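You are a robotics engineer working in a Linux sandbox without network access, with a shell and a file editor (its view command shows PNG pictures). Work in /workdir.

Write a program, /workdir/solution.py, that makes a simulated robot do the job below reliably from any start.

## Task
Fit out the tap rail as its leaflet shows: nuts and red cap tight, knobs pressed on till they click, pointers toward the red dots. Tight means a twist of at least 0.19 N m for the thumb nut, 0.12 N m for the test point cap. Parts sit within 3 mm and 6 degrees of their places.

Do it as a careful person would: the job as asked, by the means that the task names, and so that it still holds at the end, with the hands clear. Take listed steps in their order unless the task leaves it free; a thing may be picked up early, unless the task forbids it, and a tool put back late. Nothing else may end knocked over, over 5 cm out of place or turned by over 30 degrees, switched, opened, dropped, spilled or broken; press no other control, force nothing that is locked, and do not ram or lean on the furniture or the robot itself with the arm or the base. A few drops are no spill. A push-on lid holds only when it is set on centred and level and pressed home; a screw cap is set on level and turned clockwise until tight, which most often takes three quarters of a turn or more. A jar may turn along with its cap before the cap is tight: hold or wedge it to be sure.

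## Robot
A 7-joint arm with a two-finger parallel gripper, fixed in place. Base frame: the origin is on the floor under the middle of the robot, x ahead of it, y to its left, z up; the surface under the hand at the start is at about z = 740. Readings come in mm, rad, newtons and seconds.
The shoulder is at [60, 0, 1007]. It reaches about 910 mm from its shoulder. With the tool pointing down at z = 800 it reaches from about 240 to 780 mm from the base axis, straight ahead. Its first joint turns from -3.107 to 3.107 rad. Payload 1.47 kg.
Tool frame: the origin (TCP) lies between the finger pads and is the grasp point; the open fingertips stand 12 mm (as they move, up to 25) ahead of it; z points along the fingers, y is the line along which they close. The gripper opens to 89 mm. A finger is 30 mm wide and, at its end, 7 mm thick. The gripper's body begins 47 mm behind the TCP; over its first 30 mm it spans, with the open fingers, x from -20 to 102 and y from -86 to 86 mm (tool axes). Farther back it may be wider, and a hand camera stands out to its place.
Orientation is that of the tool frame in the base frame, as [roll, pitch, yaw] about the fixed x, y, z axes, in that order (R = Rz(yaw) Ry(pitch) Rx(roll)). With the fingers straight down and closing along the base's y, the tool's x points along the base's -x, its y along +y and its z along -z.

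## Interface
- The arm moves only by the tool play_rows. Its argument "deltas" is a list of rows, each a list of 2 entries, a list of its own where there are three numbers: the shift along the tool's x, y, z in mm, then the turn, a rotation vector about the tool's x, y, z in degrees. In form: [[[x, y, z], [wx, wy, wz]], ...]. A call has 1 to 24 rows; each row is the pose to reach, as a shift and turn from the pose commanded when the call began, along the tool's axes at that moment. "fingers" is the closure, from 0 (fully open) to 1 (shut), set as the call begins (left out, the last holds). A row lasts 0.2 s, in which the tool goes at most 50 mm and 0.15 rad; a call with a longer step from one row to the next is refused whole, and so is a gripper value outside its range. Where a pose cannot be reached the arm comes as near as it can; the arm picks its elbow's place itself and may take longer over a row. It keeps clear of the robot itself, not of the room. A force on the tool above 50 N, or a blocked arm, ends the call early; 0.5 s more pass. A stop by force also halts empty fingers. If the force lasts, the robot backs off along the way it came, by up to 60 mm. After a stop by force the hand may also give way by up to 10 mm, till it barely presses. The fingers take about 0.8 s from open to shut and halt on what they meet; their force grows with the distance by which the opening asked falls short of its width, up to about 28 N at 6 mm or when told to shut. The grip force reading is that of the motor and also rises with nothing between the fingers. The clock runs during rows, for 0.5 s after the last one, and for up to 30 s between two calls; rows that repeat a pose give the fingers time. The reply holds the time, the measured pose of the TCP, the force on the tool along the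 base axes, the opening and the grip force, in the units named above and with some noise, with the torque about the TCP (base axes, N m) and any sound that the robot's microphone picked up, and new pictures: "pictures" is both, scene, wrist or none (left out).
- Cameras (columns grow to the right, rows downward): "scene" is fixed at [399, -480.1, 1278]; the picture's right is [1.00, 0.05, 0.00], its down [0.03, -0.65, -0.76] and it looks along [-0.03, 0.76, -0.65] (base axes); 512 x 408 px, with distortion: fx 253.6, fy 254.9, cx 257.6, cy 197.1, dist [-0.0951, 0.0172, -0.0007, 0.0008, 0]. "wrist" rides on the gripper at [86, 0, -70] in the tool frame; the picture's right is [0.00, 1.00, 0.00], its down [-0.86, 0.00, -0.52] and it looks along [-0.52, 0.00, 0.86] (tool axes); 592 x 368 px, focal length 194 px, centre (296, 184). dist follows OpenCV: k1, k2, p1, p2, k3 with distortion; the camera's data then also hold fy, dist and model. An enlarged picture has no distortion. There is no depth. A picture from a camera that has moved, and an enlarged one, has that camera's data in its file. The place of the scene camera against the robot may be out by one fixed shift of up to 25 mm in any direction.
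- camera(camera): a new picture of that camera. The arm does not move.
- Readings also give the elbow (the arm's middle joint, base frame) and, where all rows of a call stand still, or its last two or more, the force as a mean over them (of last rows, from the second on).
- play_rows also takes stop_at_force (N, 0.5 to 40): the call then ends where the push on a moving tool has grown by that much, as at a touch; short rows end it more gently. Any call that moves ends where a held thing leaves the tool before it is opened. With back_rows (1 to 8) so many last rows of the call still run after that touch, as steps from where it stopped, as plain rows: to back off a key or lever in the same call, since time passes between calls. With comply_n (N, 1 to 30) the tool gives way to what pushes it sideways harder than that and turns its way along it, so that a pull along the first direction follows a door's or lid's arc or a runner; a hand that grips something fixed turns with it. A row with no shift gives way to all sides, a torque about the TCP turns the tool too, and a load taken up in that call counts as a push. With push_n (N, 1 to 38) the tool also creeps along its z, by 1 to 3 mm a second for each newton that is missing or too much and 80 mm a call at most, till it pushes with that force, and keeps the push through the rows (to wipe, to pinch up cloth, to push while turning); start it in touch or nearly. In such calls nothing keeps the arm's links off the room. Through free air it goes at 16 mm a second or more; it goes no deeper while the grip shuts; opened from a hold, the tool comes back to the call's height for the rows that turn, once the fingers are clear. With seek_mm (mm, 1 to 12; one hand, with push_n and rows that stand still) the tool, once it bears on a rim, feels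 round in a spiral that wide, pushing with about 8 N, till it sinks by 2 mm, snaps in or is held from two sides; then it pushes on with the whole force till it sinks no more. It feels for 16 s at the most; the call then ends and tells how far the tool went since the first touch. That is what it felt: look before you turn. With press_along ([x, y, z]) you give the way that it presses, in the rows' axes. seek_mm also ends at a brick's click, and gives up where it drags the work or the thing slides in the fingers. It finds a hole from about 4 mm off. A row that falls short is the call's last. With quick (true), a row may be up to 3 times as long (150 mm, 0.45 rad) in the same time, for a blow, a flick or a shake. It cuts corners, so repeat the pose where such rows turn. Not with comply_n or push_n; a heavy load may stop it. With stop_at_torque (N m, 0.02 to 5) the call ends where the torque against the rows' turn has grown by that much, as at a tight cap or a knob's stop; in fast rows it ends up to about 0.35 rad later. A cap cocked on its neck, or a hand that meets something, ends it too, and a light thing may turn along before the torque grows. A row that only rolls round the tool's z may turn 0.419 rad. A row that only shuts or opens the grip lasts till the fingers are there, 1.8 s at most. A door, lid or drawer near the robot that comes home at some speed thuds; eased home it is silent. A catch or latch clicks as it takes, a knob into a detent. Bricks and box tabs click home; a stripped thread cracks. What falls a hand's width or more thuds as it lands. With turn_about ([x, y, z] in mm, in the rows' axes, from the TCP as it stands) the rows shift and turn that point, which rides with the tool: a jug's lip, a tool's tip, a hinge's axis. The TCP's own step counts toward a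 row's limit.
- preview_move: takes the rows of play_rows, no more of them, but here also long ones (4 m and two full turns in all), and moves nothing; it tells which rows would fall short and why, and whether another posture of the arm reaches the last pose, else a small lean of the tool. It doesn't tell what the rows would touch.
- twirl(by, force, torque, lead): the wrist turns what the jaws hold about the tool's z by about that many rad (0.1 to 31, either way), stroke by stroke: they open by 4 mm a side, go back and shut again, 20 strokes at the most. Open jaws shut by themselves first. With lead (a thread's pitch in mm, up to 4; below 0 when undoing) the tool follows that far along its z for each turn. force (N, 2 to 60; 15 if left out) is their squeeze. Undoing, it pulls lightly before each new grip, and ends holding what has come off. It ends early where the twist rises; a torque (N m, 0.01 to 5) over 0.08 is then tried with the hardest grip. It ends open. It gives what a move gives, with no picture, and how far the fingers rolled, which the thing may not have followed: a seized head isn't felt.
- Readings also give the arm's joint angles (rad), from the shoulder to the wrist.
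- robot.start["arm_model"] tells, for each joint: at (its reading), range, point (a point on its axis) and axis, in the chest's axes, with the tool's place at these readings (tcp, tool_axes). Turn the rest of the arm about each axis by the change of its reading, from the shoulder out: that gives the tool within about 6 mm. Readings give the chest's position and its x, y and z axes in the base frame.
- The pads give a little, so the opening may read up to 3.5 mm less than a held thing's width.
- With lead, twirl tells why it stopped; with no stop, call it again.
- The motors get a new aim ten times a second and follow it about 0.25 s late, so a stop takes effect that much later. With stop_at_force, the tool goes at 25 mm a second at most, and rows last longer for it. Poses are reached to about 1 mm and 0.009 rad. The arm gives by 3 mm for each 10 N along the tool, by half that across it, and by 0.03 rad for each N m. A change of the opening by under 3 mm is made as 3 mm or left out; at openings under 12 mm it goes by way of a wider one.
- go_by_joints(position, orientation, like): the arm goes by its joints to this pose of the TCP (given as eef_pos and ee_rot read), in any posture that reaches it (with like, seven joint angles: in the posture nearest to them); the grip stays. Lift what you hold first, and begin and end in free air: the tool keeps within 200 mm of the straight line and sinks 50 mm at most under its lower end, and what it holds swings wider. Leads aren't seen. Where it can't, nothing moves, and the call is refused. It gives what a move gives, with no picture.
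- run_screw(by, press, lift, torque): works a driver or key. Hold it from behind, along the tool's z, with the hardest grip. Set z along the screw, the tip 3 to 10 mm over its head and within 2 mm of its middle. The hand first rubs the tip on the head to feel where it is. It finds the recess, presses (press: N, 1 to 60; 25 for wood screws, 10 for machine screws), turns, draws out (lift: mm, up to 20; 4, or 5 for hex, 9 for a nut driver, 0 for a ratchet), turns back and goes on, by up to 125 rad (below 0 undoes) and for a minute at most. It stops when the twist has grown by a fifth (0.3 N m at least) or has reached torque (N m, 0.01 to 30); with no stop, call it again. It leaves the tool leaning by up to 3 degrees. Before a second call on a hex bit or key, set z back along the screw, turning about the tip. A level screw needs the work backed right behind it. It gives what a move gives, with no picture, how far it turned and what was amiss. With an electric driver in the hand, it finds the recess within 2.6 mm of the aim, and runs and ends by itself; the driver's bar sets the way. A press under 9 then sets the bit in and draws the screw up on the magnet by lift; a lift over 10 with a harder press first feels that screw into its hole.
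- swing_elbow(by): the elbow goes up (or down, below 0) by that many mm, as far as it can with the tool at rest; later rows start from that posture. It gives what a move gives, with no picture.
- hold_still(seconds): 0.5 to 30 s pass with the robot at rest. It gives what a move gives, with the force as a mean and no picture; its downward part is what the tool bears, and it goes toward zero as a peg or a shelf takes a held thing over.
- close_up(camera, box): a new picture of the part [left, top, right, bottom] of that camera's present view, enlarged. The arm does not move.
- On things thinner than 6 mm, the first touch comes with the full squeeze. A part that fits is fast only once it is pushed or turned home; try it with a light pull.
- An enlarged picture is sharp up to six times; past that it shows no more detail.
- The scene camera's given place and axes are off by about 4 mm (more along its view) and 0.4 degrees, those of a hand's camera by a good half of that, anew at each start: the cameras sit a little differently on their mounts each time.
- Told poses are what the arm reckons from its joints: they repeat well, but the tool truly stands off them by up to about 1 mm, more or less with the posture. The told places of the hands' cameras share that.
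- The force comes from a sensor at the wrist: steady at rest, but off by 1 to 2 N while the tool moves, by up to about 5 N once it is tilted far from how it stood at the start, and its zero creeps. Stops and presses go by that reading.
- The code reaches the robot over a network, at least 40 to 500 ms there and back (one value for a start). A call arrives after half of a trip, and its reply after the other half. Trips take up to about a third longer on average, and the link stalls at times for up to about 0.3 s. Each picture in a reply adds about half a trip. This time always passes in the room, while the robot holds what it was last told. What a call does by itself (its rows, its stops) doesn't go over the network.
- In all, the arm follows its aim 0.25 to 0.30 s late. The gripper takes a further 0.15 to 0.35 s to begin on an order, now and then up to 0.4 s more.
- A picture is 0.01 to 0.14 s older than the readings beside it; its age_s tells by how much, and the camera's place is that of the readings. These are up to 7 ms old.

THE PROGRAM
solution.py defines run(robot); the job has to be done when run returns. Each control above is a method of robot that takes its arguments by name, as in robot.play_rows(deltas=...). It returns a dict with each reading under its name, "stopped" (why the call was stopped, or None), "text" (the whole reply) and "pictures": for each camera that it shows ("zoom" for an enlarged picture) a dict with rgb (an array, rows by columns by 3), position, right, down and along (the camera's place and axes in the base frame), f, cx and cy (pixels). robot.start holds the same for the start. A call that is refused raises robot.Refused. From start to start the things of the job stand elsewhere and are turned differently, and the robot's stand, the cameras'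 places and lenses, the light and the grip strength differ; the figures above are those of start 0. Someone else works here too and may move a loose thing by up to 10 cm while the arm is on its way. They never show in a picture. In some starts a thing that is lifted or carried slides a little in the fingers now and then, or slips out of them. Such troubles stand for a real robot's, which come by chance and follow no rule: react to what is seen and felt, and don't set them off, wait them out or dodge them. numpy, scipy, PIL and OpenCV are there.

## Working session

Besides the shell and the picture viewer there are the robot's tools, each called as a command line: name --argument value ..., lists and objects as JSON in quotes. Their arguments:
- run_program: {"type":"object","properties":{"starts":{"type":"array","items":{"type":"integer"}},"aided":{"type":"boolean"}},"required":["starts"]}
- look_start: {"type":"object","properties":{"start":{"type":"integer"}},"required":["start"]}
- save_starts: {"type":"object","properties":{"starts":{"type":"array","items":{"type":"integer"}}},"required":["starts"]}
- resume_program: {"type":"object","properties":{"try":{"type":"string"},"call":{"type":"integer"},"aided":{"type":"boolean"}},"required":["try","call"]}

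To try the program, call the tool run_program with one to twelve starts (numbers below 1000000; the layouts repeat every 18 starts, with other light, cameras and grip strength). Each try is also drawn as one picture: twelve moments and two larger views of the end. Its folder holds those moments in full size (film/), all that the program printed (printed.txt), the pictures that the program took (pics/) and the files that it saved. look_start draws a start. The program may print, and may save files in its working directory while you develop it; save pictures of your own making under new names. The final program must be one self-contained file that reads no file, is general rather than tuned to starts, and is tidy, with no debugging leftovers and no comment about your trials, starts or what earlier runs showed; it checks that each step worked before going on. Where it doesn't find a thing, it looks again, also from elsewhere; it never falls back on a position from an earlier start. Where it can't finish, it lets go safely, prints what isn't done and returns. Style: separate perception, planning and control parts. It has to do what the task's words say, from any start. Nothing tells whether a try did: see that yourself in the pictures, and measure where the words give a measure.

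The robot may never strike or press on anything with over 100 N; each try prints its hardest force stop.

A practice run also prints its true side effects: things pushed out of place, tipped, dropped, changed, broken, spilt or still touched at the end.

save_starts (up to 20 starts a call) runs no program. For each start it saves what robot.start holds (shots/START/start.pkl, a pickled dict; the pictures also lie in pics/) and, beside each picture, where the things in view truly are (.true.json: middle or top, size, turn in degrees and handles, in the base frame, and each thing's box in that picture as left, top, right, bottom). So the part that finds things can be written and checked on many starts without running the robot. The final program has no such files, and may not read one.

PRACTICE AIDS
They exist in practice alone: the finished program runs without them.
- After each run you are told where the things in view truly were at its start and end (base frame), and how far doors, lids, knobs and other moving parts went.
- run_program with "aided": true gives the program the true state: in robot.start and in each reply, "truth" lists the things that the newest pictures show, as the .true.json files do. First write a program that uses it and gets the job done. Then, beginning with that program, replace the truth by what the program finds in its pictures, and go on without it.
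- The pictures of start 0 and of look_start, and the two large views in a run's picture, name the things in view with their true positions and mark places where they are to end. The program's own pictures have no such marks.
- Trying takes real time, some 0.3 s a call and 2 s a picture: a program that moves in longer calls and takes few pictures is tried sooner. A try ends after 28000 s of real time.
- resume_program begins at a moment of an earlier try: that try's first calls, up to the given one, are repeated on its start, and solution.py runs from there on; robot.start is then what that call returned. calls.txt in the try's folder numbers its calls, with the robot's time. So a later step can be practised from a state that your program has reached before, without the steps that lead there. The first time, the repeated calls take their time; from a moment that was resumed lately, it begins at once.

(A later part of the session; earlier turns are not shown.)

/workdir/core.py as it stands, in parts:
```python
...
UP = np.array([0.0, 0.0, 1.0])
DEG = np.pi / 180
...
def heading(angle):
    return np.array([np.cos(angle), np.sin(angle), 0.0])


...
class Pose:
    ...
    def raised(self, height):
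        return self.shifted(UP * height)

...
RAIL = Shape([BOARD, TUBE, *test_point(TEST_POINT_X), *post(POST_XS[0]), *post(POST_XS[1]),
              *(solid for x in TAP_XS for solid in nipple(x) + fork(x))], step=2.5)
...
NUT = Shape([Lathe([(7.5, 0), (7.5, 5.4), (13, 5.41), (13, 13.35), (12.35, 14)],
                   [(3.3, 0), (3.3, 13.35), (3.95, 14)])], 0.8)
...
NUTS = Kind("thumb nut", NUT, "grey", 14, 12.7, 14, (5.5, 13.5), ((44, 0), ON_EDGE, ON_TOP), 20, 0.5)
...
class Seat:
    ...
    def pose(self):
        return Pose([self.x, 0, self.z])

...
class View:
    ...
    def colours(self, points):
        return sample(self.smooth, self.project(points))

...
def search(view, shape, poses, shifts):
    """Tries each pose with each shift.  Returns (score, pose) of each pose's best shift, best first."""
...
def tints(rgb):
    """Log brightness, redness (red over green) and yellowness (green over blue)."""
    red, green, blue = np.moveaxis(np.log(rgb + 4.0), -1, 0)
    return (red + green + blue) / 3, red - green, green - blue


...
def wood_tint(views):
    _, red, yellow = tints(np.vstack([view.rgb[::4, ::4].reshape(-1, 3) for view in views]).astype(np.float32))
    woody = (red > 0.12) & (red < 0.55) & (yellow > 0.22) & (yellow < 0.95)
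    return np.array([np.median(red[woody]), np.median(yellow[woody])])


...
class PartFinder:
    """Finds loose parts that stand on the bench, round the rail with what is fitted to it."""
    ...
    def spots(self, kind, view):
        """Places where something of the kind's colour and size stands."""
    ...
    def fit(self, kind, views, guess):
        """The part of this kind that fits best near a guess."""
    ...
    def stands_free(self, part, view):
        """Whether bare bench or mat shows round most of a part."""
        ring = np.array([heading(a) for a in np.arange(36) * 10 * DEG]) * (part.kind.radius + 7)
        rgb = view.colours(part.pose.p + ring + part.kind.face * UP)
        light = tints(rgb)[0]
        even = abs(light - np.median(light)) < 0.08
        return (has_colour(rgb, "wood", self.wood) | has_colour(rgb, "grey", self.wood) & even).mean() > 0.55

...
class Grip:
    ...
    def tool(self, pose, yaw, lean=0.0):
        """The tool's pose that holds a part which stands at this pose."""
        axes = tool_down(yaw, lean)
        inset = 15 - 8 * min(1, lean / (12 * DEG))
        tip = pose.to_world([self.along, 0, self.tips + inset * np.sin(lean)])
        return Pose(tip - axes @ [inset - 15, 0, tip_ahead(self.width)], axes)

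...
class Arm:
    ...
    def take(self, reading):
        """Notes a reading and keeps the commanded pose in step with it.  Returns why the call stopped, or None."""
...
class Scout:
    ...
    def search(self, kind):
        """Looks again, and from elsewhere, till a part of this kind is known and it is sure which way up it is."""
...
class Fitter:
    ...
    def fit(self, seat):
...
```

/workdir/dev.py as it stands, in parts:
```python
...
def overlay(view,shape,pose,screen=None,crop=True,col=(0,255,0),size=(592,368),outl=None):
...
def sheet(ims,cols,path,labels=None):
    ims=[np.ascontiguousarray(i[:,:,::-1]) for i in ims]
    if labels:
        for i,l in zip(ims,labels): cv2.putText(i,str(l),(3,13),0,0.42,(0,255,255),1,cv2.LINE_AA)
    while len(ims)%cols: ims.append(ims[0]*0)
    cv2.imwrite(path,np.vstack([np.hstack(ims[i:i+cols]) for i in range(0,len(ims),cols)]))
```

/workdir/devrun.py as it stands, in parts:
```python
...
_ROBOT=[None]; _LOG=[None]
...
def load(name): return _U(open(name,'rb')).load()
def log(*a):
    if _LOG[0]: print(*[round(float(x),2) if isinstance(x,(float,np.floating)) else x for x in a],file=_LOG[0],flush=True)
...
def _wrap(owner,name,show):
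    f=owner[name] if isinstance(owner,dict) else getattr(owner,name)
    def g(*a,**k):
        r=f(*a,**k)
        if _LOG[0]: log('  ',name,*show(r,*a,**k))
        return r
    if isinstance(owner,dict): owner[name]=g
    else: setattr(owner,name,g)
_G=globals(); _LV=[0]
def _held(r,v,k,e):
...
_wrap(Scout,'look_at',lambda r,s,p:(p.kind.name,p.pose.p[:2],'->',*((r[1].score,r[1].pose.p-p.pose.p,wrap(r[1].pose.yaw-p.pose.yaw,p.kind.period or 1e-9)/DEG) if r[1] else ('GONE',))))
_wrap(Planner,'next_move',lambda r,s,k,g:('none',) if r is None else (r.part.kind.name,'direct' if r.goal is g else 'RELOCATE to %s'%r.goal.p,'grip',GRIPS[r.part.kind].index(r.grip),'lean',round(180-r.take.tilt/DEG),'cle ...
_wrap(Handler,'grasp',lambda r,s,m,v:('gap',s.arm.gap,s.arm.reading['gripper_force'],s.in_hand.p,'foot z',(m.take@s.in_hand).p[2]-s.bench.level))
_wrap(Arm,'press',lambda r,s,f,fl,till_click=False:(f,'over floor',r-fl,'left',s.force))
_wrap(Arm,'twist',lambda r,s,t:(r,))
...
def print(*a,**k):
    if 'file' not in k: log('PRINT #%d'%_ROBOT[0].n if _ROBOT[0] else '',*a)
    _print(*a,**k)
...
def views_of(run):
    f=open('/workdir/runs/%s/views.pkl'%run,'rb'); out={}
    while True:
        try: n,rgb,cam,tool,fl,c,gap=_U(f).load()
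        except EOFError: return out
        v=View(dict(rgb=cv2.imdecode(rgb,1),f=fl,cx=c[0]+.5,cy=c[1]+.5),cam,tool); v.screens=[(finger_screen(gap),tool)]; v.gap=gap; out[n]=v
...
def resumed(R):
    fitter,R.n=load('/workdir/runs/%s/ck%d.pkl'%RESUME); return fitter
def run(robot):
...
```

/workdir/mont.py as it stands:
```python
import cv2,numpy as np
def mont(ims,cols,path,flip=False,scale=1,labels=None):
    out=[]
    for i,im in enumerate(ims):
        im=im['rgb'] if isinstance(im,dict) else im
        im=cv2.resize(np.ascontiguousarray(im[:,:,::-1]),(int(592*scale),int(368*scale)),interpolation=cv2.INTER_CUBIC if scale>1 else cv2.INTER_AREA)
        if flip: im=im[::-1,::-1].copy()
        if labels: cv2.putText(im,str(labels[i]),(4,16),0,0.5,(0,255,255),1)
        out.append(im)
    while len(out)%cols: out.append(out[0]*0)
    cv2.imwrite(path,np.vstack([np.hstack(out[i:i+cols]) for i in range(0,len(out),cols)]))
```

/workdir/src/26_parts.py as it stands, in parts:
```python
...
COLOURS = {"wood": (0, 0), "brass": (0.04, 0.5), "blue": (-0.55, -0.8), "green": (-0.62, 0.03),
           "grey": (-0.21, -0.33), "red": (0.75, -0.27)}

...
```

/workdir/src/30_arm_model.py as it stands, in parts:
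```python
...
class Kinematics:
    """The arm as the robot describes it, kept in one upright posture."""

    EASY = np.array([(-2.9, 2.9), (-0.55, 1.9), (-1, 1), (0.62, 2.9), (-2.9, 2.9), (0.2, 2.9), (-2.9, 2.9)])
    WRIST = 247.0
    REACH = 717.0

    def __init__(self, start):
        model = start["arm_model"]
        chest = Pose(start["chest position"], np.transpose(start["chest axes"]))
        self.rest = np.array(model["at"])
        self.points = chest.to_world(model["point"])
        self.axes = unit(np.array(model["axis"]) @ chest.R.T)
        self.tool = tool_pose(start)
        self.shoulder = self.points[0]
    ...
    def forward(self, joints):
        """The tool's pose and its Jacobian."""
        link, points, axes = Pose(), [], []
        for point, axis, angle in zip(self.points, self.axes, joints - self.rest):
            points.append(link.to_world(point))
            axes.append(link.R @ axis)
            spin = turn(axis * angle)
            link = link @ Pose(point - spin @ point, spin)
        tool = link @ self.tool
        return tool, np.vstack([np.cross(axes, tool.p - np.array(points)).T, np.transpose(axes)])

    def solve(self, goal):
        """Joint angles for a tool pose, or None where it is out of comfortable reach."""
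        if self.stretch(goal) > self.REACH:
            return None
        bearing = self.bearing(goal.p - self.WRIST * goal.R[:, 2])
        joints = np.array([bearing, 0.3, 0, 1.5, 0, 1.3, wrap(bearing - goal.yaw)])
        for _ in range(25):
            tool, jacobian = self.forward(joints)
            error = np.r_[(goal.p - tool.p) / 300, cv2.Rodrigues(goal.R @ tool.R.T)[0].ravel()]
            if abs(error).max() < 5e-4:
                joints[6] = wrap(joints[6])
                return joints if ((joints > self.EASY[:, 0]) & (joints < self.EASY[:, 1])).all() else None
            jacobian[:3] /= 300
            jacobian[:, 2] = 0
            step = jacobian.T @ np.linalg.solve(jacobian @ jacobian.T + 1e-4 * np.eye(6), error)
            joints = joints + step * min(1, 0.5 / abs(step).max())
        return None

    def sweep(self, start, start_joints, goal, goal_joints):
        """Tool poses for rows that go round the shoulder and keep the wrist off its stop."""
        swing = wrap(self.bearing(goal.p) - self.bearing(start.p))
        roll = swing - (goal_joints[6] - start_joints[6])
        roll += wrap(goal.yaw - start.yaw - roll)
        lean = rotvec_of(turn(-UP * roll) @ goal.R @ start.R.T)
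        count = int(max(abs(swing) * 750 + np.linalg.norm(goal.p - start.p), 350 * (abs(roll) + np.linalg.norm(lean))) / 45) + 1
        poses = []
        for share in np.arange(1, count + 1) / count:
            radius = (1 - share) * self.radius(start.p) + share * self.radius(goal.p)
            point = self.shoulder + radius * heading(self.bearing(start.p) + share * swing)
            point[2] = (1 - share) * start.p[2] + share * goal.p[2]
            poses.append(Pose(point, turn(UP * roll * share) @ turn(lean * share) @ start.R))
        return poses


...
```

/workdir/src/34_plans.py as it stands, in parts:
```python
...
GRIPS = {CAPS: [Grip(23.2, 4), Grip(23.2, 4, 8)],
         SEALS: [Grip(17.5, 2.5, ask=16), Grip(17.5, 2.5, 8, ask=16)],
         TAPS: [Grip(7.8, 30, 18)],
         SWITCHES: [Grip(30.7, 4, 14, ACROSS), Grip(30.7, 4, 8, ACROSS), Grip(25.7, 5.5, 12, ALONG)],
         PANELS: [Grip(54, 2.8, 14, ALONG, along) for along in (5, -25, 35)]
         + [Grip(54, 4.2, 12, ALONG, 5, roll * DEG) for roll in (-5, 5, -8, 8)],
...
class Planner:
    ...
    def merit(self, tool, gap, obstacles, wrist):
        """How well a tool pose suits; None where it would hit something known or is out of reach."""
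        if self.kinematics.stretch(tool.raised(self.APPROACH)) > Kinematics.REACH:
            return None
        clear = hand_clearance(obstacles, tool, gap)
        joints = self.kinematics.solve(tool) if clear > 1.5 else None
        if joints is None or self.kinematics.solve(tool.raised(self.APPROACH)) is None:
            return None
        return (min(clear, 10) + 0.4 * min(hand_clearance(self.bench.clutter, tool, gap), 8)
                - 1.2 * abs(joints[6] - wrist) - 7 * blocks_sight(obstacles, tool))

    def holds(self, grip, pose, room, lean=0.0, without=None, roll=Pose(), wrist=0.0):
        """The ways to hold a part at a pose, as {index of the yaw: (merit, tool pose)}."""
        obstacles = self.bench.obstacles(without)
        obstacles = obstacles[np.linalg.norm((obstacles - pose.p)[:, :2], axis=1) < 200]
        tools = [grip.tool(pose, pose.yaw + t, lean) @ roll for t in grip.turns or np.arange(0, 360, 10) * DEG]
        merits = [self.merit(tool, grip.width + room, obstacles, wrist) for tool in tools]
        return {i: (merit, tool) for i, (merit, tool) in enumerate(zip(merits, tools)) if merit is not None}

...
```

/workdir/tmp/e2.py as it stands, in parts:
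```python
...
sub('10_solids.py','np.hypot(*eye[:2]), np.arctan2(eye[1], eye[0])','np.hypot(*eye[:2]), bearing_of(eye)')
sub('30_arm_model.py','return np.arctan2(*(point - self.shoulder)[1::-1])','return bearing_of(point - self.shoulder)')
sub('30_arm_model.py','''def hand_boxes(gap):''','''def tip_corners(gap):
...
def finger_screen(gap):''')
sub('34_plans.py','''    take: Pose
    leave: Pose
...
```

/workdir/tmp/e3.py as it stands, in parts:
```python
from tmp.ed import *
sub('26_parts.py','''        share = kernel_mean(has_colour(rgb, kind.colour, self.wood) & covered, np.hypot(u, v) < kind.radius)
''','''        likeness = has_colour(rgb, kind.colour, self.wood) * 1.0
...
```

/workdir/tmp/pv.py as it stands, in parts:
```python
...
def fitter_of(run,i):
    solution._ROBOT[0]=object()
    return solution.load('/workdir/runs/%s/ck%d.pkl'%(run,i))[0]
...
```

```bash
cd /workdir && cat src/43_handler.py src/44_job.py
```

```text
class Handler:
    """Picks parts up, carries them and sets them down."""

    CRUISE = 135.0

    def __init__(self, scout):
        self.scout, self.arm, self.camera = scout, scout.arm, scout.camera
        self.bench, self.planner = scout.bench, scout.planner
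        self.move = None       # the move of the part in the hand
        self.in_hand = Pose()  # that part's pose in the tool's frame

    def hang(self, tool):
        """How far the fingers, or what they hold, reach below the TCP."""
        points = tip_corners(self.arm.gap)
        if self.move is not None:
            points = np.vstack([points, self.in_hand.to_world(self.move.part.kind.shape.summits)])
        return -(points @ tool.R[2]).min()

    def travel(self, goal):
        """Rises, goes over everything on the bench and comes down on a pose."""
        arm, kinematics = self.arm, self.arm.kinematics
        if self.move is None and max(abs(arm.joints[[2, 4]])) > 0.7:
            self.scout.rise()
            arm.swing(kinematics.above(goal, arm.aim.p[2]))
        height = self.bench.level + self.CRUISE + max(self.hang(arm.aim), self.hang(goal))
        up, over = kinematics.above(arm.aim, height), kinematics.above(goal, height)
        joints = kinematics.solve(over)
        if joints is None:
            raise Setback("a pose is out of reach")
        arm.go(between(arm.aim, up, 30) + kinematics.sweep(up, arm.joints, over, joints) + between(over, goal, 30))

    def fetch(self, kind, goal):
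        """Ends with a part of this kind in the hand, held so that it can be set at the goal."""
        for _ in range(10):
            self.scout.search(kind)
            move = self.planner.next_move(kind, goal)
            if move is None:
                self.bench.parts = [part for part in self.bench.parts if part.kind is not kind]
                raise Setback(f"no {kind.name} can be gripped")
            if self.pick(move):
                if move.goal is goal:
                    return
                self.put_down(move.leave)
        raise Setback(f"no {kind.name} could be picked up")

    def pick(self, move):
        """Takes the part of a move.  Returns False where it is not as it was thought to be."""
        part, grip, kind = move.part, move.grip, move.part.kind
        self.travel(move.take.raised(Planner.APPROACH))
        self.arm.set_gap(grip.width + grip.room)
        self.arm.zero_force()
        view, seen = self.scout.look_at(part)
        if seen is None:
            return False
        period = kind.period if part.stands else 2 * np.pi
        turned = wrap(rotvec_of(seen.pose.R @ part.pose.R.T)[2], period) if period else 0.0
        height = self.bench.level - 0.4 if part.stands else part.pose.p[2]
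        seen.pose = Pose([*seen.pose.p[:2], height], turn(UP * turned) @ part.pose.R)
        take = seen.pose @ part.pose.inverse() @ move.take
        if (np.linalg.norm(seen.pose.p - part.pose.p) > 6 or abs(turned) > 8 * DEG
                or hand_clearance(self.bench.obstacles(seen), take, grip.width + grip.room) < 0.5):
            return False
        self.grasp(replace(move, part=seen, take=take), [view])
        return True

    def grasp(self, move, views):
        """Comes down round a part, makes sure that it is between the fingers, grips and lifts it."""
        arm, part, grip, kind = self.arm, move.part, move.grip, move.part.kind
        arm.line(move.take.raised(part.summits[:, 2].max() + 10 + self.hang(move.take) - move.take.p[2]))
        if arm.feel(move.take, 4, 5) and arm.pose.p[2] > move.take.p[2] + 2:
            self.bench.fallen.add(kind)
            raise Setback(f"the fingers met something over the {kind.name}")
        pose = self.see_between_fingers(part, views)
        arm.set_gap(grip.ask)
        arm.rest(2)
        self.bench.parts = [other for other in self.bench.parts if other is not part]
        self.move, self.in_hand = move, grip.rolled @ arm.pose.inverse() @ pose
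        self.in_hand.p[1] = 0.0
        if not self.grips():
            self.let_go(0)
            self.scout.recover(kind, part.middle)
            raise Setback(f"the fingers did not close on the {kind.name} as they should")
        arm.line(move.take.raised(Planner.APPROACH), 15)

    def see_between_fingers(self, part, views):
        """The pose of the part that the open fingers stand round, as far as the camera can see it."""
        kind = part.kind
        low = self.camera.look(part.middle, {PANELS: 1.2, TAPS: 2.6}.get(kind, 3.5))
        if views and not self.scout.finder.in_sight(part.middle, low):
            return part.pose
        slack = np.array([2, 2, 2, 0, 0, 0 if kind.turned and part.stands else 0.05])
        score, pose = refine(views + [low], kind.shape, part.pose, slack, blur=8)
        if min(score, refine([low], kind.shape, pose, np.array([1, 1, 0, 0, 0, 0]))[0]) < 0.6 * kind.sure:
            raise Setback(f"the {kind.name} is not between the fingers")
        return pose

    def grips(self):
        """Whether the opening is that of the part which should be in the hand."""
        return -3.5 < self.arm.gap - self.move.grip.width < 2.0

    def check_held(self, view):
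        """Measures where the part sits between the fingers."""
        kind, expected = self.move.part.kind, view.tool @ self.in_hand
        score, pose = sight_held(view, kind, expected)
        if not self.grips() or score < 0.6 * kind.sure or np.linalg.norm(pose.p - expected.p) > 1.8:
            raise Setback(f"the {kind.name} has moved in the fingers")
        self.in_hand = view.tool.inverse() @ pose

    def tool_for(self, goal, near):
        """The tool's pose, close to near, that has the held part at the goal."""
        kind, part = self.move.part.kind, near @ self.in_hand
        spin = wrap(goal.yaw - part.yaw, kind.period) if kind.period else 0.0
        upright = Pose.upright(goal.p, part.yaw + spin)
        return upright @ self.in_hand.inverse()

    def put_down(self, tool):
        """Sets the held part on the bench, with the tool at about this pose."""
        arm, part = self.arm, self.move.part
        self.travel(tool.raised(40))
        arm.zero_force()
        arm.feel(tool.raised(8), 5, 3) or arm.feel(tool.raised(-3), 1.2, 3)
        if arm.pose.p[2] > tool.p[2] + 8:
            raise Setback("the place for setting a part down is taken")
        placed = Part(part.kind, arm.pose @ self.in_hand, 1.0)
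        self.let_go(placed.summits[:, 2].max() - self.bench.level + 15)
        if part.stands:
            self.bench.parts.append(replace(placed, pose=Pose.upright(placed.pose.p, placed.pose.yaw)))
        else:
            self.scout.recover(part.kind, placed.middle)

    def let_go(self, rise):
        self.arm.set_gap(max(self.arm.gap, self.move.grip.width) + Grip.LET_GO)
        self.move = None
        self.arm.line(self.arm.aim.raised(rise), 12)

    def holds_something(self):
        """Whether anything is left in the hand.  Round a soft part the fingers would not close, so it is looked for."""
        grip, kind = self.move.grip, self.move.part.kind
        self.arm.rest(8)
        if not grip.ask:
            return self.arm.gap > 0.5 * grip.width
        points = (self.arm.pose @ self.in_hand).to_world(kind.shape.summits)
        view = self.camera.look(points.mean(0), 3)
        return has_colour(view.colours(points), kind.colour, self.scout.wood).mean() > 0.25

    def empty_hand(self):
        """Puts back what is still in the hand, or looks for what has fallen out of it."""
        move = self.move
        if move is None:
            return
        if not self.holds_something():
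            self.let_go(0)
            self.scout.recover(move.part.kind, self.arm.pose.p)
        elif move.part.summits[:, 2].min() < self.bench.level + 5 and not move.grip.roll:
            self.put_down(move.take)
        else:
            spots = self.planner.free_spots(move.part)
            if not spots:
                raise Setback("there is no room to set a part down")
            self.put_down(spots[0] @ move.part.pose.inverse() @ move.take @ move.grip.rolled.inverse())


class Fitter:
    """Fits one part after another to the rail, and checks each."""

    ATTEMPTS = 8
    # The push (N) that gets a held part on to its pin.
    PUSH = {CAPS: 5, NUTS: 5, KNOBS: 24}

    def __init__(self, handler):
        self.handler, self.arm, self.camera = handler, handler.arm, handler.camera
        self.bench, self.planner = handler.bench, handler.planner
        self.rail = self.bench.rail  # as it showed at the present seat
        self.visited = False         # whether a part may be on the present pin
        self.clicks = 0              # how many had been heard when the present seat was begun

    def complete(self, seat):
        """Fits a seat's part, trying again after a setback."""
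        self.rail, self.visited, self.clicks = self.bench.rail, False, self.arm.clicks
        for _ in range(self.ATTEMPTS):
            try:
                self.handler.empty_hand()
                self.fit(seat)
                self.bench.mark_fitted(seat)
                return
            except Setback as setback:
                print(f"{seat.name}: {setback}")
        raise Setback(f"the {seat.name} could not be fitted")

    def fit(self, seat):
        kind, handler = seat.kind, self.handler
        tool, found = None, None
        if self.visited:
            tool = self.planner.at_seat(seat)
            handler.travel(tool.raised(seat.depth + 25))
            self.arm.set_gap(GRIPS[kind][0].width + Grip.LET_GO)
            found = self.inspect(seat)
        if found is None:
            handler.fetch(kind, self.bench.rail @ seat.pose)
        elif self.askew(seat, found) or kind not in (CAPS, NUTS, SEALS, KNOBS) and not self.is_home(seat, found):
            self.take_off(seat, found)
        if handler.move is not None:
            tool = self.align(seat)
            found = self.insert(seat, tool)
            if kind is KNOBS:
                found = self.inspect(seat)
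                if found is None or self.askew(seat, found):
                    raise Setback("it does not point to its dot")
        if kind in TIGHT:
            self.screw_down(seat, tool, found)
        elif kind in (SEALS, KNOBS):
            self.press_home(seat, tool)
        found = self.inspect(seat)
        if found is None or not self.is_home(seat, found):
            raise Setback("it is not in its place")

    def inspect(self, seat):
        """The pose, in the rail's frame, of the part on a seat's pin; None if none shows."""
        kind = seat.kind
        view = self.camera.look(self.rail.to_world([seat.x, 0, seat.z + kind.face]), 1.3 if kind is PANELS else 3)
        view.screens.append((self.bench.assembly(), self.rail))
        score, pose = sight_seated(view, seat, self.rail)
        return pose if score > 0.7 * kind.sure else None

    @staticmethod
    def askew(seat, pose):
        return seat.kind.period > 0 and abs(wrap(pose.yaw, seat.kind.period)) > 4 * DEG

    def is_home(self, seat, pose):
        """Whether a part shows in its place.  A twist or a click has told more than a picture can."""
        allowed = 3.6 if seat.kind in (CAPS, NUTS, KNOBS) else 2.4
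        return abs(pose.p[2] - seat.z) < allowed and not self.askew(seat, pose)

    def take_off(self, seat, found):
        """Lifts a part that sits badly off its pin again."""
        part = Part(seat.kind, self.rail @ found)
        move = self.planner.transfer(part, self.rail @ seat.pose)
        if move is None:
            raise Setback("it sits badly and cannot be gripped")
        self.handler.travel(move.take.raised(seat.depth + 25))
        self.arm.set_gap(move.grip.width + move.grip.room)
        self.handler.grasp(move, [])
        self.clicks = self.arm.clicks

    def align(self, seat):
        """Brings the held part just over its pin.  Returns the tool's pose that has the part home."""
        arm, handler, kind = self.arm, self.handler, seat.kind
        tool = handler.tool_for(self.rail @ seat.pose, handler.move.leave)
        target, views = self.rail.to_world([seat.x, 0, seat.entry + 8]), []
        self.visited = True
        if kind is PANELS:
            handler.travel(tool.raised(seat.depth + 20))
        else:
            handler.travel(tool.raised(seat.depth + 69))
            views.append(self.camera.look(target, 3))
            arm.line(tool.raised(seat.depth + 14), 15)
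        views.append(self.camera.look(target, 1.3 if kind is PANELS else 3))
        handler.check_held(views[-1])
        if kind is not PANELS:
            for view in views:
                view.screens.append((kind.shape, view.tool @ handler.in_hand))
            self.rail = sight_pin(views, self.bench.assembly(), seat.pin, self.bench.rail)
        return handler.tool_for(self.rail @ seat.pose, tool)

    def insert(self, seat, home):
        """Lowers the held part on to its pin and lets go.  Returns its pose in the rail's frame."""
        arm, kind = self.arm, seat.kind
        arm.line(home.raised(seat.depth + 3))
        arm.zero_force()
        near = home.raised(max(-3, seat.depth - 6))
        arm.feel(near, 1.2, 3 if kind is SEALS else 4) or arm.feel(home.raised(-4), 2.5)
        enough = home.p[2] + (seat.depth - 2.5 if kind in TIGHT else min(8, seat.depth - 4))
        if kind in TIGHT:
            self.start_thread()
        elif kind is not SEALS and arm.pose.p[2] > enough:
            arm.press(self.PUSH.get(kind, 8), home.p[2] + 2)
        if kind is not SEALS and arm.pose.p[2] > enough:
            self.feel_for_pin(seat, home)
            if arm.pose.p[2] > enough:
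                raise Setback("it does not go on to its pin")
        found = self.rail.inverse() @ arm.pose @ self.handler.in_hand
        self.handler.let_go(0 if kind in TIGHT else 25)
        return found

    def feel_for_pin(self, seat, home):
        arm = self.arm
        arm.rest(6, push_n=max(8, 0.7 * self.PUSH.get(seat.kind, 8)), seek_mm=4)
        if seat.kind in TIGHT:
            self.start_thread()
        else:
            arm.feel(home.raised(-4), 2.5)

    def start_thread(self):
        """Turns the held part a third of a turn under a light push, so that its thread takes."""
        arm = self.arm
        arm.rest(5, push_n=5)
        for _ in range(3):
            if arm.joints[6] < 1.9:
                arm.follow([arm.aim @ spin_by(0.15 * i) for i in range(1, 7)], push_n=5)

    def screw_down(self, seat, tool, found):
        """Runs a threaded part down and proves that it is tight."""
        arm, needed = self.arm, TIGHT[seat.kind]
        open_gap = GRIPS[seat.kind][0].width + Grip.LET_GO
        if arm.pose.p[2] > tool.p[2] + found.p[2] - seat.z + 5:
            arm.feel(tool.raised(found.p[2] - seat.z), 4)
        turned, stopped = 0.0, None
        while not stopped and turned < 70:
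            stopped, rolled = arm.twirl(20, needed + 0.075, 1.0)
            turned += max(rolled, 5)
        for _ in range(3):
            borne = arm.twist(needed + 0.06) if stopped and "twist" in stopped else 0.0
            arm.set_gap(open_gap)
            if borne > needed + 0.025:
                break
            arm.line(arm.aim @ spin_by(-35 * DEG))
        arm.line(arm.aim.raised(25), 12)
        if borne <= needed + 0.025:
            raise Setback(f"it did not come tight: {stopped}")

    def press_home(self, seat, tool):
        """Presses on a part's top with the fingertips: astride the nipple for a seal, shut for a knob."""
        arm, kind = self.arm, seat.kind
        gap = 11.0 if kind is SEALS else 6.0
        home = Pose(self.rail.to_world([seat.x, 0, seat.z + kind.height + tip_ahead(gap)]), tool.R)
        arm.line(home.raised(seat.depth + 6))
        arm.set_gap(gap)
        arm.zero_force()
        arm.feel(home.raised(-3), 2.0)
        if kind is SEALS:
            if arm.press(26, home.p[2] - 2) > home.p[2] + 1.3:
                arm.press(43, home.p[2] + 0.3)
        elif arm.clicks == self.clicks:
            arm.press(46, home.p[2] - 3, till_click=True)
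        arm.line(home.raised(25), 12)
        arm.set_gap(GRIPS[kind][0].width + Grip.LET_GO)
        if kind is KNOBS and arm.clicks == self.clicks:
            raise Setback("it has not clicked")


def run(robot):
    scout = Scout(robot, Arm(robot))
    handler = None
    try:
        scout.prepare()
        handler = Handler(scout)
        fitter = Fitter(handler)
        for seat in SEATS:
            fitter.complete(seat)
    except Setback as setback:
        print(f"Stopped: {setback}.")
    if handler is not None:
        for step in (handler.empty_hand, scout.rise):
            try:
                step()
            except Setback as setback:
                print(f"While clearing the hand: {setback}.")
    missing = [seat.name for seat in SEATS if scout.bench is None or seat not in scout.bench.fitted]
    print("Not done: " + "; ".join(missing) if missing else "The tap rail is fitted out.")
```

```bash
cd /workdir && cat tmp/pv.py tmp/surv.py tmp/show.py tmp/plan.py tmp/ed.py py; ls runs | tail -20; ls tmp
```

```text
from dev import *
import json,sys,solution
from solution import *
def fitter_of(run,i):
    solution._ROBOT[0]=object()
    return solution.load('/workdir/runs/%s/ck%d.pkl'%(run,i))[0]
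import builtins; print=builtins.print
from tmp.pv import *
import re,time,collections
NAMES={'tap seal':SEALS,'gas tap':TAPS,'spark switch':SWITCHES,'bezel':BEZELS,'control panel':PANELS,'control knob':KNOBS,'thumb nut':NUTS,'test point cap':CAPS}
def truth(s):
    out=[]
    for k in (s%18,s%18+18):
        for c in ('scene','wrist'):
            for t in json.load(open('shots/%d/pics/000_%s.true.json'%(k,c)))['things']:
                if t['name'] in NAMES and all(np.linalg.norm(np.array(t['centre'])-o[1])>5 for o in out): out.append((NAMES[t['name']],np.array(t['centre'])))
    return out
if __name__=='__main__':
  for run in sys.argv[1:]:
    s=int(run.split('start')[1]); V=views_of(run); L=open('runs/%s/log.txt'%run).read()
    n0=int(re.search(r'SEAT 0 .* call (\d+)',L).group(1)); F=fitter_of(run,0)
    views=[V[n] for n in V if n<=n0][-6:]
    for v in views: v.camera=v.tool@F.camera.mount
    t=time.time(); f=PartFinder(F.bench.rail,RAIL,wood_tint(views)); parts=f.find(KINDS,views)
    T=truth(s)
    miss=[(k.name,c[:2]) for k,c in T if not any(p.kind is k and np.linalg.norm((p.middle-c)[:2])<20 for p in parts)]
    extra=[(p.kind.name,round(p.score,2),p.middle[:2]) for p in parts if not any(p.kind is k and np.linalg.norm((p.middle-c)[:2])<20 for k,c in T)]
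    print(run,len(T),len(parts),'%.0fs'%(time.time()-t),'miss',miss,[k.name[:3]+' '+' '.join('%.2f'%p.score for p in parts if p.kind is k) for k in (NUTS,BEZELS,KNOBS)],flush=True)
from tmp.pv import *
# usage: show.py cols run:lo-hi ...
ims=[];lab=[]
cols=int(sys.argv[1]); w=min(592,1970//cols)
for a in sys.argv[2:]:
    run,r=a.split(':'); V=views_of(run)
    for q in r.split(','):
        lo,hi=map(int,q.split('-')) if '-' in q else (int(q),int(q))
        for n in V:
            if lo<=n<=hi:
                im=cv2.resize(V[n].rgb,(w,w*368//592),interpolation=cv2.INTER_AREA)
                ims.append((255*(im/255.)**0.8).astype(np.uint8)); lab.append('%s %d'%(run.split('start')[1],n))
sheet(ims,cols,'tmp/a.png',lab)
from tmp.pv import *
import time
rng=np.random.default_rng(1)
for run,i in (('029_start20',0),('029_start21',4)):
  F=fitter_of(run,i); B=F.bench; P=F.planner; B.fallen=set()
  for kind in KINDS:
    for tilt,roll in kind.rests:
        if not B.parts_of(kind): continue
        old=B.parts_of(kind)[rng.integers(len(B.parts_of(kind)))]; B.parts.remove(old)
        p=Part(kind,at_rest(kind,turn(UP*rng.uniform(0,6.3))@turn([0,tilt*DEG,0])@turn(UP*roll*DEG),old.pose.p),1); B.parts.append(p)
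        t=time.time(); m=P.relocation(p)
        def lean(T): return np.degrees(np.arctan2(T.R[2,0],-T.R[2,2]))
        if m is None: print(kind.name,tilt,roll,'NONE')
        else:
            inh=m.take.inverse()@p.pose; band=inh.to_world(np.outer(kind.band,UP))
            print(kind.name,tilt,roll,'%.1fs'%(time.time()-t),'r %.0f'%P.kinematics.radius(p.middle),'lean %.0f -> %.0f'%(lean(m.take),lean(m.leave)),'tilt after %.0f'%(m.goal.tilt/DEG),'fall %.1f'%(m.goal.to_world(kind.shape.summits)[:,2].min()-B.level),'band x',band[:,0],'depth',tip_ahead(m.grip.width)-band[:,2],'j',P.kinematics.solve(m.take)[4:],P.kinematics.solve(m.leave)[4:])
        B.parts.remove(p); B.parts.append(old)

def sub(path,old,new):
    path='/workdir/src/'+path; s=open(path).read()
    assert s.count(old)==1,(path,old,s.count(old))
    open(path,'w').write(s.replace(old,new))
def between(path,a,b,new):
    path='/workdir/src/'+path; s=open(path).read(); assert s.count(a)==1,(path,a,s.count(a)); i=s.index(a); j=s.index(b,i) if b else len(s)
    open(path,'w').write(s[:i]+new+s[j:])
#!/bin/bash
PYTHONPATH=/workdir:$PYTHONPATH exec python3 "$@"
022_start0
023_start0
024_start0
025_start0
026_start0
027_start0
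028_start14
028_start17
029_start18
029_start19
029_start20
029_start21
029_start22
029_start23
029_start24
029_start25
029_start26
029_start27
029_start28
029_start29
a.png
b.png
ba.py
c.png
c.py
c2.py
c3.py
d.py
d2.py
devrun_v1.py
dims.py
dims2.py
e1.py
e2.py
e3.py
ed.py
g.py
h0.npy
leaf.png
m.py
o1.txt
o2.txt
plan.py
pv.py
rails.py
sc0.png
sc1.png
show.py
solution_v2.py
src_v1
src_v2
surv.py
t.py
tri.py
wr0.png
wr1.png
```

View /workdir/start0/pics/000_scene.png

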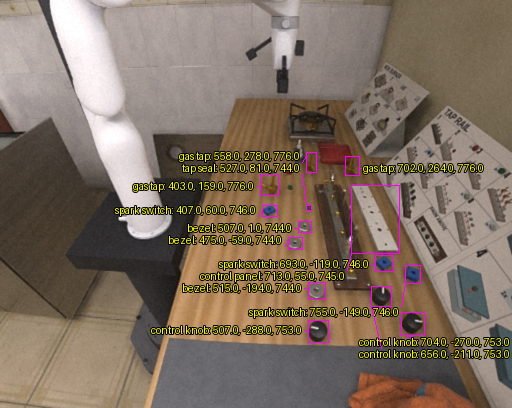

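```bash
cd /workdir && ./mkexp && cat dev.py | head -50; time ./py tmp/surv.py 029_start18 029_start19 029_start20 029_start21 029_start22 029_start23 029_start24 029_start25 029_start26 029_start28 029_start29 028_start14 028_start17
```

```text
import pickle,cv2,numpy as np
np.set_printoptions(precision=2,suppress=True,linewidth=170)
from mont import mont
def overlay(view,shape,pose,screen=None,crop=True,col=(0,255,0),size=(592,368),outl=None):
    import core
    pts,px,n=core.outline_in(view,shape,pose)
    if crop and len(px):
        lo,hi=px.min(0)-12,px.max(0)+12
    else: lo,hi=np.zeros(2),view.size.astype(float)
    s=min(size[0]/(hi[0]-lo[0]),size[1]/(hi[1]-lo[1])); c=(lo+hi)/2
    M=np.array([[s,0,size[0]/2-s*c[0]],[0,s,size[1]/2-s*c[1]]])
    im=cv2.warpAffine(view.rgb,M,size,flags=cv2.INTER_CUBIC)
    im=(255*(im/255.)**0.75).astype(np.uint8)
    for q in px@M[:,:2].T+M[:,2]:
        cv2.circle(im,(int(q[0]*8),int(q[1]*8)),8,col,-1,cv2.LINE_AA,3)
    return im
def sheet(ims,cols,path,labels=None):
    ims=[np.ascontiguousarray(i[:,:,::-1]) for i in ims]
    if labels:
        for i,l in zip(ims,labels): cv2.putText(i,str(l),(3,13),0,0.42,(0,255,255),1,cv2.LINE_AA)
    while len(ims)%cols: ims.append(ims[0]*0)
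    cv2.imwrite(path,np.vstack([np.hstack(ims[i:i+cols]) for i in range(0,len(ims),cols)]))
029_start18 16 20 28s miss [] ['thu 0.78 0.64 0.50', 'bez 0.82 0.81 0.79', 'kno 0.88 0.87 0.80']
029_start19 16 20 29s miss [] ['thu 0.77 0.66 0.54', 'bez 0.84 0.78 0.77', 'kno 0.74 0.72 0.69']
029_start20 17 20 27s miss [] ['thu 0.83 0.78 0.62', 'bez 0.85 0.79 0.78', 'kno 0.89 0.82 0.72']
029_start21 17 20 28s miss [] ['thu 0.84 0.77 0.64', 'bez 0.82 0.81 0.75', 'kno 0.94 0.91 0.79']
029_start22 16 19 28s miss [] ['thu 0.83 0.81', 'bez 0.80 0.79 0.74', 'kno 0.73 0.72 0.62']
029_start23 18 20 30s miss [] ['thu 0.73 0.63 0.62', 'bez 0.87 0.84 0.75', 'kno 0.85 0.81 0.75']
029_start24 16 19 29s miss [] ['thu 0.80 0.68', 'bez 0.83 0.83 0.80', 'kno 0.69 0.67 0.62']
029_start25 16 19 27s miss [] ['thu 0.77 0.73', 'bez 0.84 0.80 0.74', 'kno 0.82 0.74 0.71']
029_start26 16 19 30s miss [] ['thu 0.76 0.75', 'bez 0.78 0.76 0.74', 'kno 0.87 0.84 0.77']
029_start28 16 20 29s miss [] ['thu 0.83 0.80 0.58', 'bez 0.82 0.78 0.77', 'kno 0.73 0.68 0.65']
029_start29 16 19 26s miss [] ['thu 0.81 0.76', 'bez 0.87 0.80 0.75', 'kno 0.79 0.72 0.71']
028_start14 16 20 25s miss [] ['thu 0.79 0.74 0.50', 'bez 0.82 0.82 0.81', 'kno 0.80 0.77 0.76']
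028_start17 16 20 26s miss [] ['thu 0.81 0.72 0.51', 'bez 0.78 0.78 0.76', 'kno 0.85 0.83 0.80']
real	6m12.572s
user	6m6.183s
sys	0m1.291s
```

```bash
cd /workdir && cat > tmp/t.py <<'E'
from tmp.pv import *
import re
ims=[];lab=[]
for run in ('029_start20','029_start21','029_start23','029_start28','029_start26'):
    V=views_of(run); L=open('runs/%s/log.txt'%run).read()
    n0=int(re.search(r'SEAT 0 .* call (\d+)',L).group(1)); F=fitter_of(run,0)
    views=[V[n] for n in V if n<=n0][-6:]
    for v in views: v.camera=v.tool@F.camera.mount
    f=PartFinder(F.bench.rail,RAIL,wood_tint(views))
    for v in views:
        for spot in f.spots(NUTS,v):
            p=f.fit(NUTS,[v],spot)
            if p.score>0.45 and f.stands_free(p,v):
                top=p.pose.p+14*UP
                ring=np.array([heading(a) for a in np.arange(36)*10*DEG])
                c=v.colours(top+ring*8.5); l,r,y=tints(c); h=tints(v.colours(top+ring*1.5))[0]
                ims.append(overlay(v,NUT,p.pose,size=(240,200))); lab.append('%s %.2f r%.2f y%.2f h%.2f'%(run[-2:],p.score,np.median(r)-f.wood[0],np.median(y)-f.wood[1],np.median(h)-np.median(l)))
sheet(ims,7,'tmp/a.png',lab)
E
./py tmp/t.py
```

```text
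(no output)
```

View /workdir/tmp/a.png

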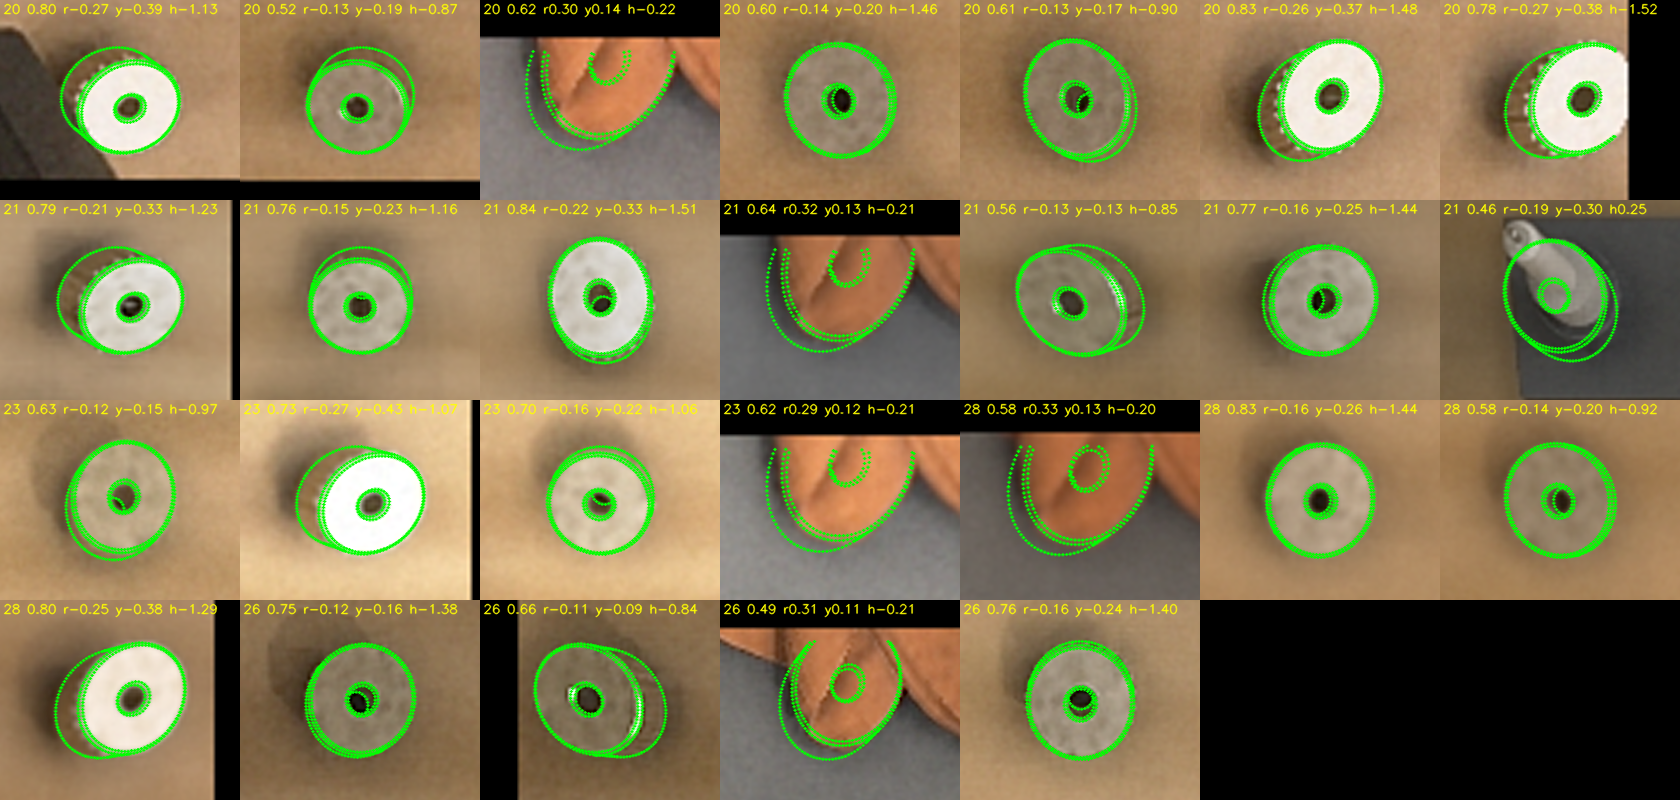

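```bash
cd /workdir && ./py - <<'E'
import pickle,numpy as np
np.set_printoptions(precision=2,suppress=True,linewidth=170)
s=pickle.load(open('shots/0/start.pkl','rb'))
print(s['arm_model']); print(s['eef_pos'],s['ee_rot'])
E
ls runs/029_start20 runs/029_start20/film
```

```text
{'at': [0.64909, 0.02374, 0.03875, 1.80903, -0.00105, 1.30743, -2.45376], 'range': [[-3.05433, 3.05433], [-2.02458, 2.05949], [-3.05433, 3.05433], [-0.05236, 3.15905], [-3.05433, 3.05433], [-1.65806, 3.10669], [-3.05433, 3.05433]], 'point': [[60.0, 0.0, 0.0], [60.0, 0.0, 0.0], [65.5, 4.2, 292.9], [106.1, 37.5, 291.7], [377.2, 260.3, 277.9], [377.2, 260.3, 277.9], [436.0, 308.6, 181.0]], 'axis': [[0.0, 0.0, 1.0], [-0.6044, 0.7967, 0.0], [0.0189, 0.0143, 0.9997], [-0.6348, 0.7727, 0.0009], [0.7462, 0.6133, -0.2589], [-0.635, 0.7725, -0.0001], [0.0013, 0.0009, -1.0]], 'slides': [False, False, False, False, False, False, False], 'tcp': [436.2, 308.8, 31.2], 'tool_axes': [[-1.0, -0.0002, -0.0013], [-0.0002, 1.0, 0.0009], [0.0013, 0.0009, -1.0]]}
[436.1, 308.8, 1038.1] [3.14, 0.002, 3.142]
runs/029_start20:
calls.txt
ck0.pkl
ck1.pkl
ck10.pkl
ck11.pkl
ck12.pkl
ck13.pkl
ck14.pkl
ck15.pkl
ck16.pkl
ck17.pkl
ck18.pkl
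ck2.pkl
ck3.pkl
ck4.pkl
ck5.pkl
ck6.pkl
ck7.pkl
ck8.pkl
ck9.pkl
film
film.png
log.txt
pics
printed.txt
solution.py
views.pkl

runs/029_start20/film:
00_0s.png
01_37s.png
02_66s.png
03_126s.png
04_260s.png
05_324s.png
06_447s.png
07_558s.png
08_761s.png
09_1185s.png
10_1314s.png
11_1476s.png
```

```bash
cd /workdir && ./py - <<'E'
from tmp.ed import *
sub('26_parts.py','"grey": (-0.21, -0.33), "red": (0.75, -0.27)}','"grey": (-0.21, -0.33), "red": (0.75, -0.27), "orange": (0.35, 0.12)}')
sub('30_arm_model.py','''        """The tool's pose and its Jacobian."""''','''        """The tool's pose, its Jacobian and the place of each joint."""''')
sub('30_arm_model.py','''np.transpose(axes)])
''','''np.transpose(axes)]), points
''')
sub('30_arm_model.py','tool, jacobian = self.forward(joints)','tool, jacobian, _ = self.forward(joints)')
sub('30_arm_model.py','''    def sweep(self, start''','''    def wrist_is_clear(self, joints, points, level):
        """Whether the housing of the sixth joint stays over the bench and these points on top of things."""
        middle = self.forward(joints)[2][5]
        under = points[np.linalg.norm((points - middle)[:, :2], axis=1) < self.HOUSING]
        return middle[2] - self.HOUSING > under[:, 2].max(initial=level + 10)

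    def sweep(self, start''')
sub('30_arm_model.py','''    WRIST = 247.0
''','''    WRIST = 247.0
    HOUSING = 80.0
''')
sub('34_plans.py','''        if joints is None or self.kinematics.solve(tool.raised(self.APPROACH)) is None:
            return None
''','''        if (joints is None or not self.kinematics.wrist_is_clear(joints, obstacles, self.bench.level)
                or self.kinematics.solve(tool.raised(self.APPROACH)) is None):
            return None
''')
sub('34_plans.py','''axis=1) < 200]''','''axis=1) < 200 + 200 * lean]''')
s=open('devrun.py').read()
s=s.replace("'grip',GRIPS[r.part.kind].index(r.grip),'lean',round(180-r.take.tilt/DEG),","'tilt',round(r.part.pose.tilt/DEG),'->',round(r.goal.tilt/DEG),'grip %.0f+%.0f'%(r.grip.width,r.grip.room),'lean',lean_of(r.take),'->',lean_of(r.leave),")
s=s.replace("_G=globals();","def lean_of(T): return round(np.degrees(np.arctan2(T.R[2,0],-T.R[2,2])))\n_G=globals();")
s=s.replace("_wrap(Arm,'press'","""_wrap(PartFinder,'examine',lambda r,s,k,v,p:('#%d'%_ROBOT[0].n,k.name,p[:2],'->',r.score,r.middle,'axis',r.pose.R[:,2]))
_wrap(Handler,'put_down',lambda r,s,t:('#%d'%_ROBOT[0].n,))
_wrap(Handler,'holds_something',lambda r,s:(r,s.arm.gap))
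_wrap(Handler,'travel',lambda r,s,g:(s.arm.joints,)) if 0 else None
_wrap(Arm,'press'""")
s=s.replace("RESUME); return fitter","RESUME)\n    if not hasattr(fitter.bench,'fallen'): fitter.bench.fallen=set()\n    return fitter")
open('devrun.py','w').write(s)
E
./mkexp; ./py tmp/plan.py; grep SEAT runs/029_start20/log.txt | head -3;  grep SEAT runs/029_start22/log.txt | head -3
```

```text
red cap 90 0 0.7s r 570 lean 30 -> -32 tilt after 28 fall 0.3 band x [ 5.09 -6.17] depth [0.3 6.8] j [ 0.89  0.66 -1.97] [0.   1.48 0.  ]
red cap 180 0 0.7s r 570 lean -32 -> 60 tilt after 88 fall 0.4 band x [-4.13  2.76] depth [ 3.26 -7.77] j [-0.88  0.74 -1.08] [-0.41  1.69  2.84]
seal 90 0 0.6s r 519 lean 0 -> 60 tilt after 30 fall 0.0 band x [-12.75  -5.75] depth [3. 3.] j [ 0.    0.65 -0.77] [-0.51  1.59  2.8 ]
tap 95 0 0.6s r 582 lean 60 -> -32 tilt after 3 fall 0.0 band x [ -0.62 -21.27] depth [-5.19 24.3 ] j [-2.38  0.74  2.84] [-0.02  1.28 -0.02]
tap 95 90 0.8s r 662 lean 0 -> -0 tilt after 95 fall 0.0 band x [-29.18   6.68] depth [9.56 6.42] j [0.   1.11 0.06] [-0.    0.38  2.82]
tap 95 180 0.7s r 368 lean -32 -> 60 tilt after 3 fall 0.0 band x [-11.16  20.92] depth [-4.71 11.63] j [1.56 0.43 0.76] [ 0.79  1.38 -2.73]
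spark switch 90 0 0.5s r 493 lean -32 -> 58 tilt after 0 fall 0.4 band x [-11.1   -3.89] depth [0.26 4.76] j [-0.68  0.95 -0.79] [-0.71  1.37  2.77]
spark switch 90 90 0.4s r 493 lean -32 -> 58 tilt after 0 fall 3.9 band x [-6.81  0.4 ] depth [-0.01  4.5 ] j [0.08 1.48 0.12] [-0.73  1.36  2.77]
spark switch 180 0 0.6s r 709 lean -32 -> 60 tilt after 88 fall 7.2 band x [5.49 9.99] depth [ 2.96 -4.25] j [-0.82  0.6  -1.62] [-0.66  1.4   2.82]
thumb nut 44 0 0.7s r 439 lean 0 -> 44 tilt after 0 fall 0.0 band x [-12.6   -7.05] depth [3.17 8.92] j [0.   0.54 0.08] [-1.16  0.86  2.6 ]
thumb nut 90 0 0.6s r 501 lean -15 -> 60 tilt after 15 fall 0.0 band x [-12.2   -4.47] depth [2.03 4.1 ] j [0.53 0.43 1.7 ] [ 1.12  1.22 -2.6 ]
thumb nut 180 0 0.9s r 501 lean 60 -> -32 tilt after 88 fall 3.7 band x [ -8.76 -15.69] depth [ 3.6 -0.4] j [-1.21  1.17  2.61] [0.05 1.22 0.06]
bezel 90 0 0.7s r 421 lean 0 -> 60 tilt after 30 fall 0.0 band x [-12.75  -5.75] depth [9.5 9.5] j [-0.    0.49 -2.85] [-0.71  1.4   2.79]
knob 90 0 0.6s r 493 lean -15 -> 60 tilt after 15 fall 0.0 band x [-12.43   9.79] depth [0.93 6.89] j [0.32 0.21 2.57] [-0.79  1.37  2.74]
knob 180 0 0.6s r 647 lean -32 -> 60 tilt after 88 fall 0.0 band x [-4.61  7.58] depth [13.45 -6.05] j [-0.82  0.75 -1.29] [-0.49  1.53  2.86]
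tap 95 0 0.7s r 713 lean -32 -> 60 tilt after 3 fall 0.0 band x [-11.16  20.92] depth [-4.71 11.63] j [-0.9   0.45 -1.68] [ 0.8   1.58 -2.5 ]
tap 95 90 0.7s r 324 lean -32 -> 60 tilt after 3 fall 0.0 band x [-16.3   15.78] depth [-6.87  9.47] j [0.35 1.06 0.35] [ 0.88  1.41 -2.59]
tap 95 180 0.7s r 713 lean -32 -> 60 tilt after 3 fall 0.0 band x [-11.16  20.92] depth [-4.71 11.63] j [0.81 0.67 1.51] [ 0.73  1.68 -2.5 ]
spark switch 90 0 0.6s r 661 lean -15 -> 60 tilt after 15 fall 0.0 band x [-11.99  -3.78] depth [6.07 8.27] j [-0.34  0.88 -1.54] [ 0.76  1.61 -2.53]
spark switch 90 90 0.7s r 574 lean -15 -> 60 tilt after 15 fall 0.0 band x [-11.44  -3.23] depth [2.08 4.28] j [-0.3   0.94 -0.98] [-0.61  1.43  2.83]
spark switch 180 0 0.4s r 661 lean -32 -> 60 tilt after 88 fall 7.2 band x [5.49 9.99] depth [ 2.96 -4.25] j [-0.68  0.99 -1.19] [-0.61  1.44  2.82]
thumb nut 44 0 0.4s r 483 lean 0 -> 44 tilt after 0 fall 0.0 band x [-12.6   -7.05] depth [3.17 8.92] j [0.   0.6  0.01] [ 1.33  0.74 -2.38]
thumb nut 90 0 0.4s r 502 lean -15 -> 60 tilt after 15 fall 0.0 band x [-12.2   -4.47] depth [2.03 4.1 ] j [0.28 0.87 0.77] [-0.64  1.42  2.82]
thumb nut 180 0 0.5s r 483 lean 60 -> -32 tilt after 88 fall 3.7 band x [ -8.76 -15.69] depth [ 3.6 -0.4] j [ 1.29  1.12 -2.65] [-0.07  1.37 -0.09]
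bezel 90 0 0.4s r 342 lean -15 -> 60 tilt after 15 fall 0.0 band x [-12.81  -6.05] depth [2.38 4.19] j [0.02 0.81 0.04] [-0.55  1.47  2.84]
knob 90 0 0.4s r 711 lean -15 -> 60 tilt after 15 fall 0.0 band x [-12.43   9.79] depth [0.93 6.89] j [0.19 0.67 2.54] [-0.62  1.45  2.82]
knob 180 0 0.4s r 711 lean -32 -> 60 tilt after 88 fall 0.0 band x [-4.61  7.58] depth [13.45 -6.05] j [-0.66  1.03 -1.35] [-0.55  1.48  2.84]
SEAT 0 red cap at x = 178 on the rail call 49 t 69.9 real 202 j [-0.62 -0.02  0.05  2.07 -0.32  0.95  1.17]
SEAT 1 seal at x = -70 on the rail call 99 t 226.7 real 339 j [-1.    0.57 -0.81  1.86  0.52  0.94  1.17]
SEAT 2 seal at x = 0 on the rail call 140 t 284.7 real 394 j [-1.24  0.49 -0.02  1.78  0.01  0.88 -0.4 ]
SEAT 0 red cap at x = 178 on the rail call 49 t 86.1 real 209 j [-0.66 -0.16  0.02  2.22 -0.31  0.91  1.11]
SEAT 1 seal at x = -70 on the rail call 86 t 244.1 real 331 j [-1.16  0.56 -0.74  1.82  0.47  0.94  0.61]
SEAT 2 seal at x = 0 on the rail call 128 t 314.0 real 390 j [-1.34  0.46 -0.01  1.84 -0.    0.85 -0.47]
```

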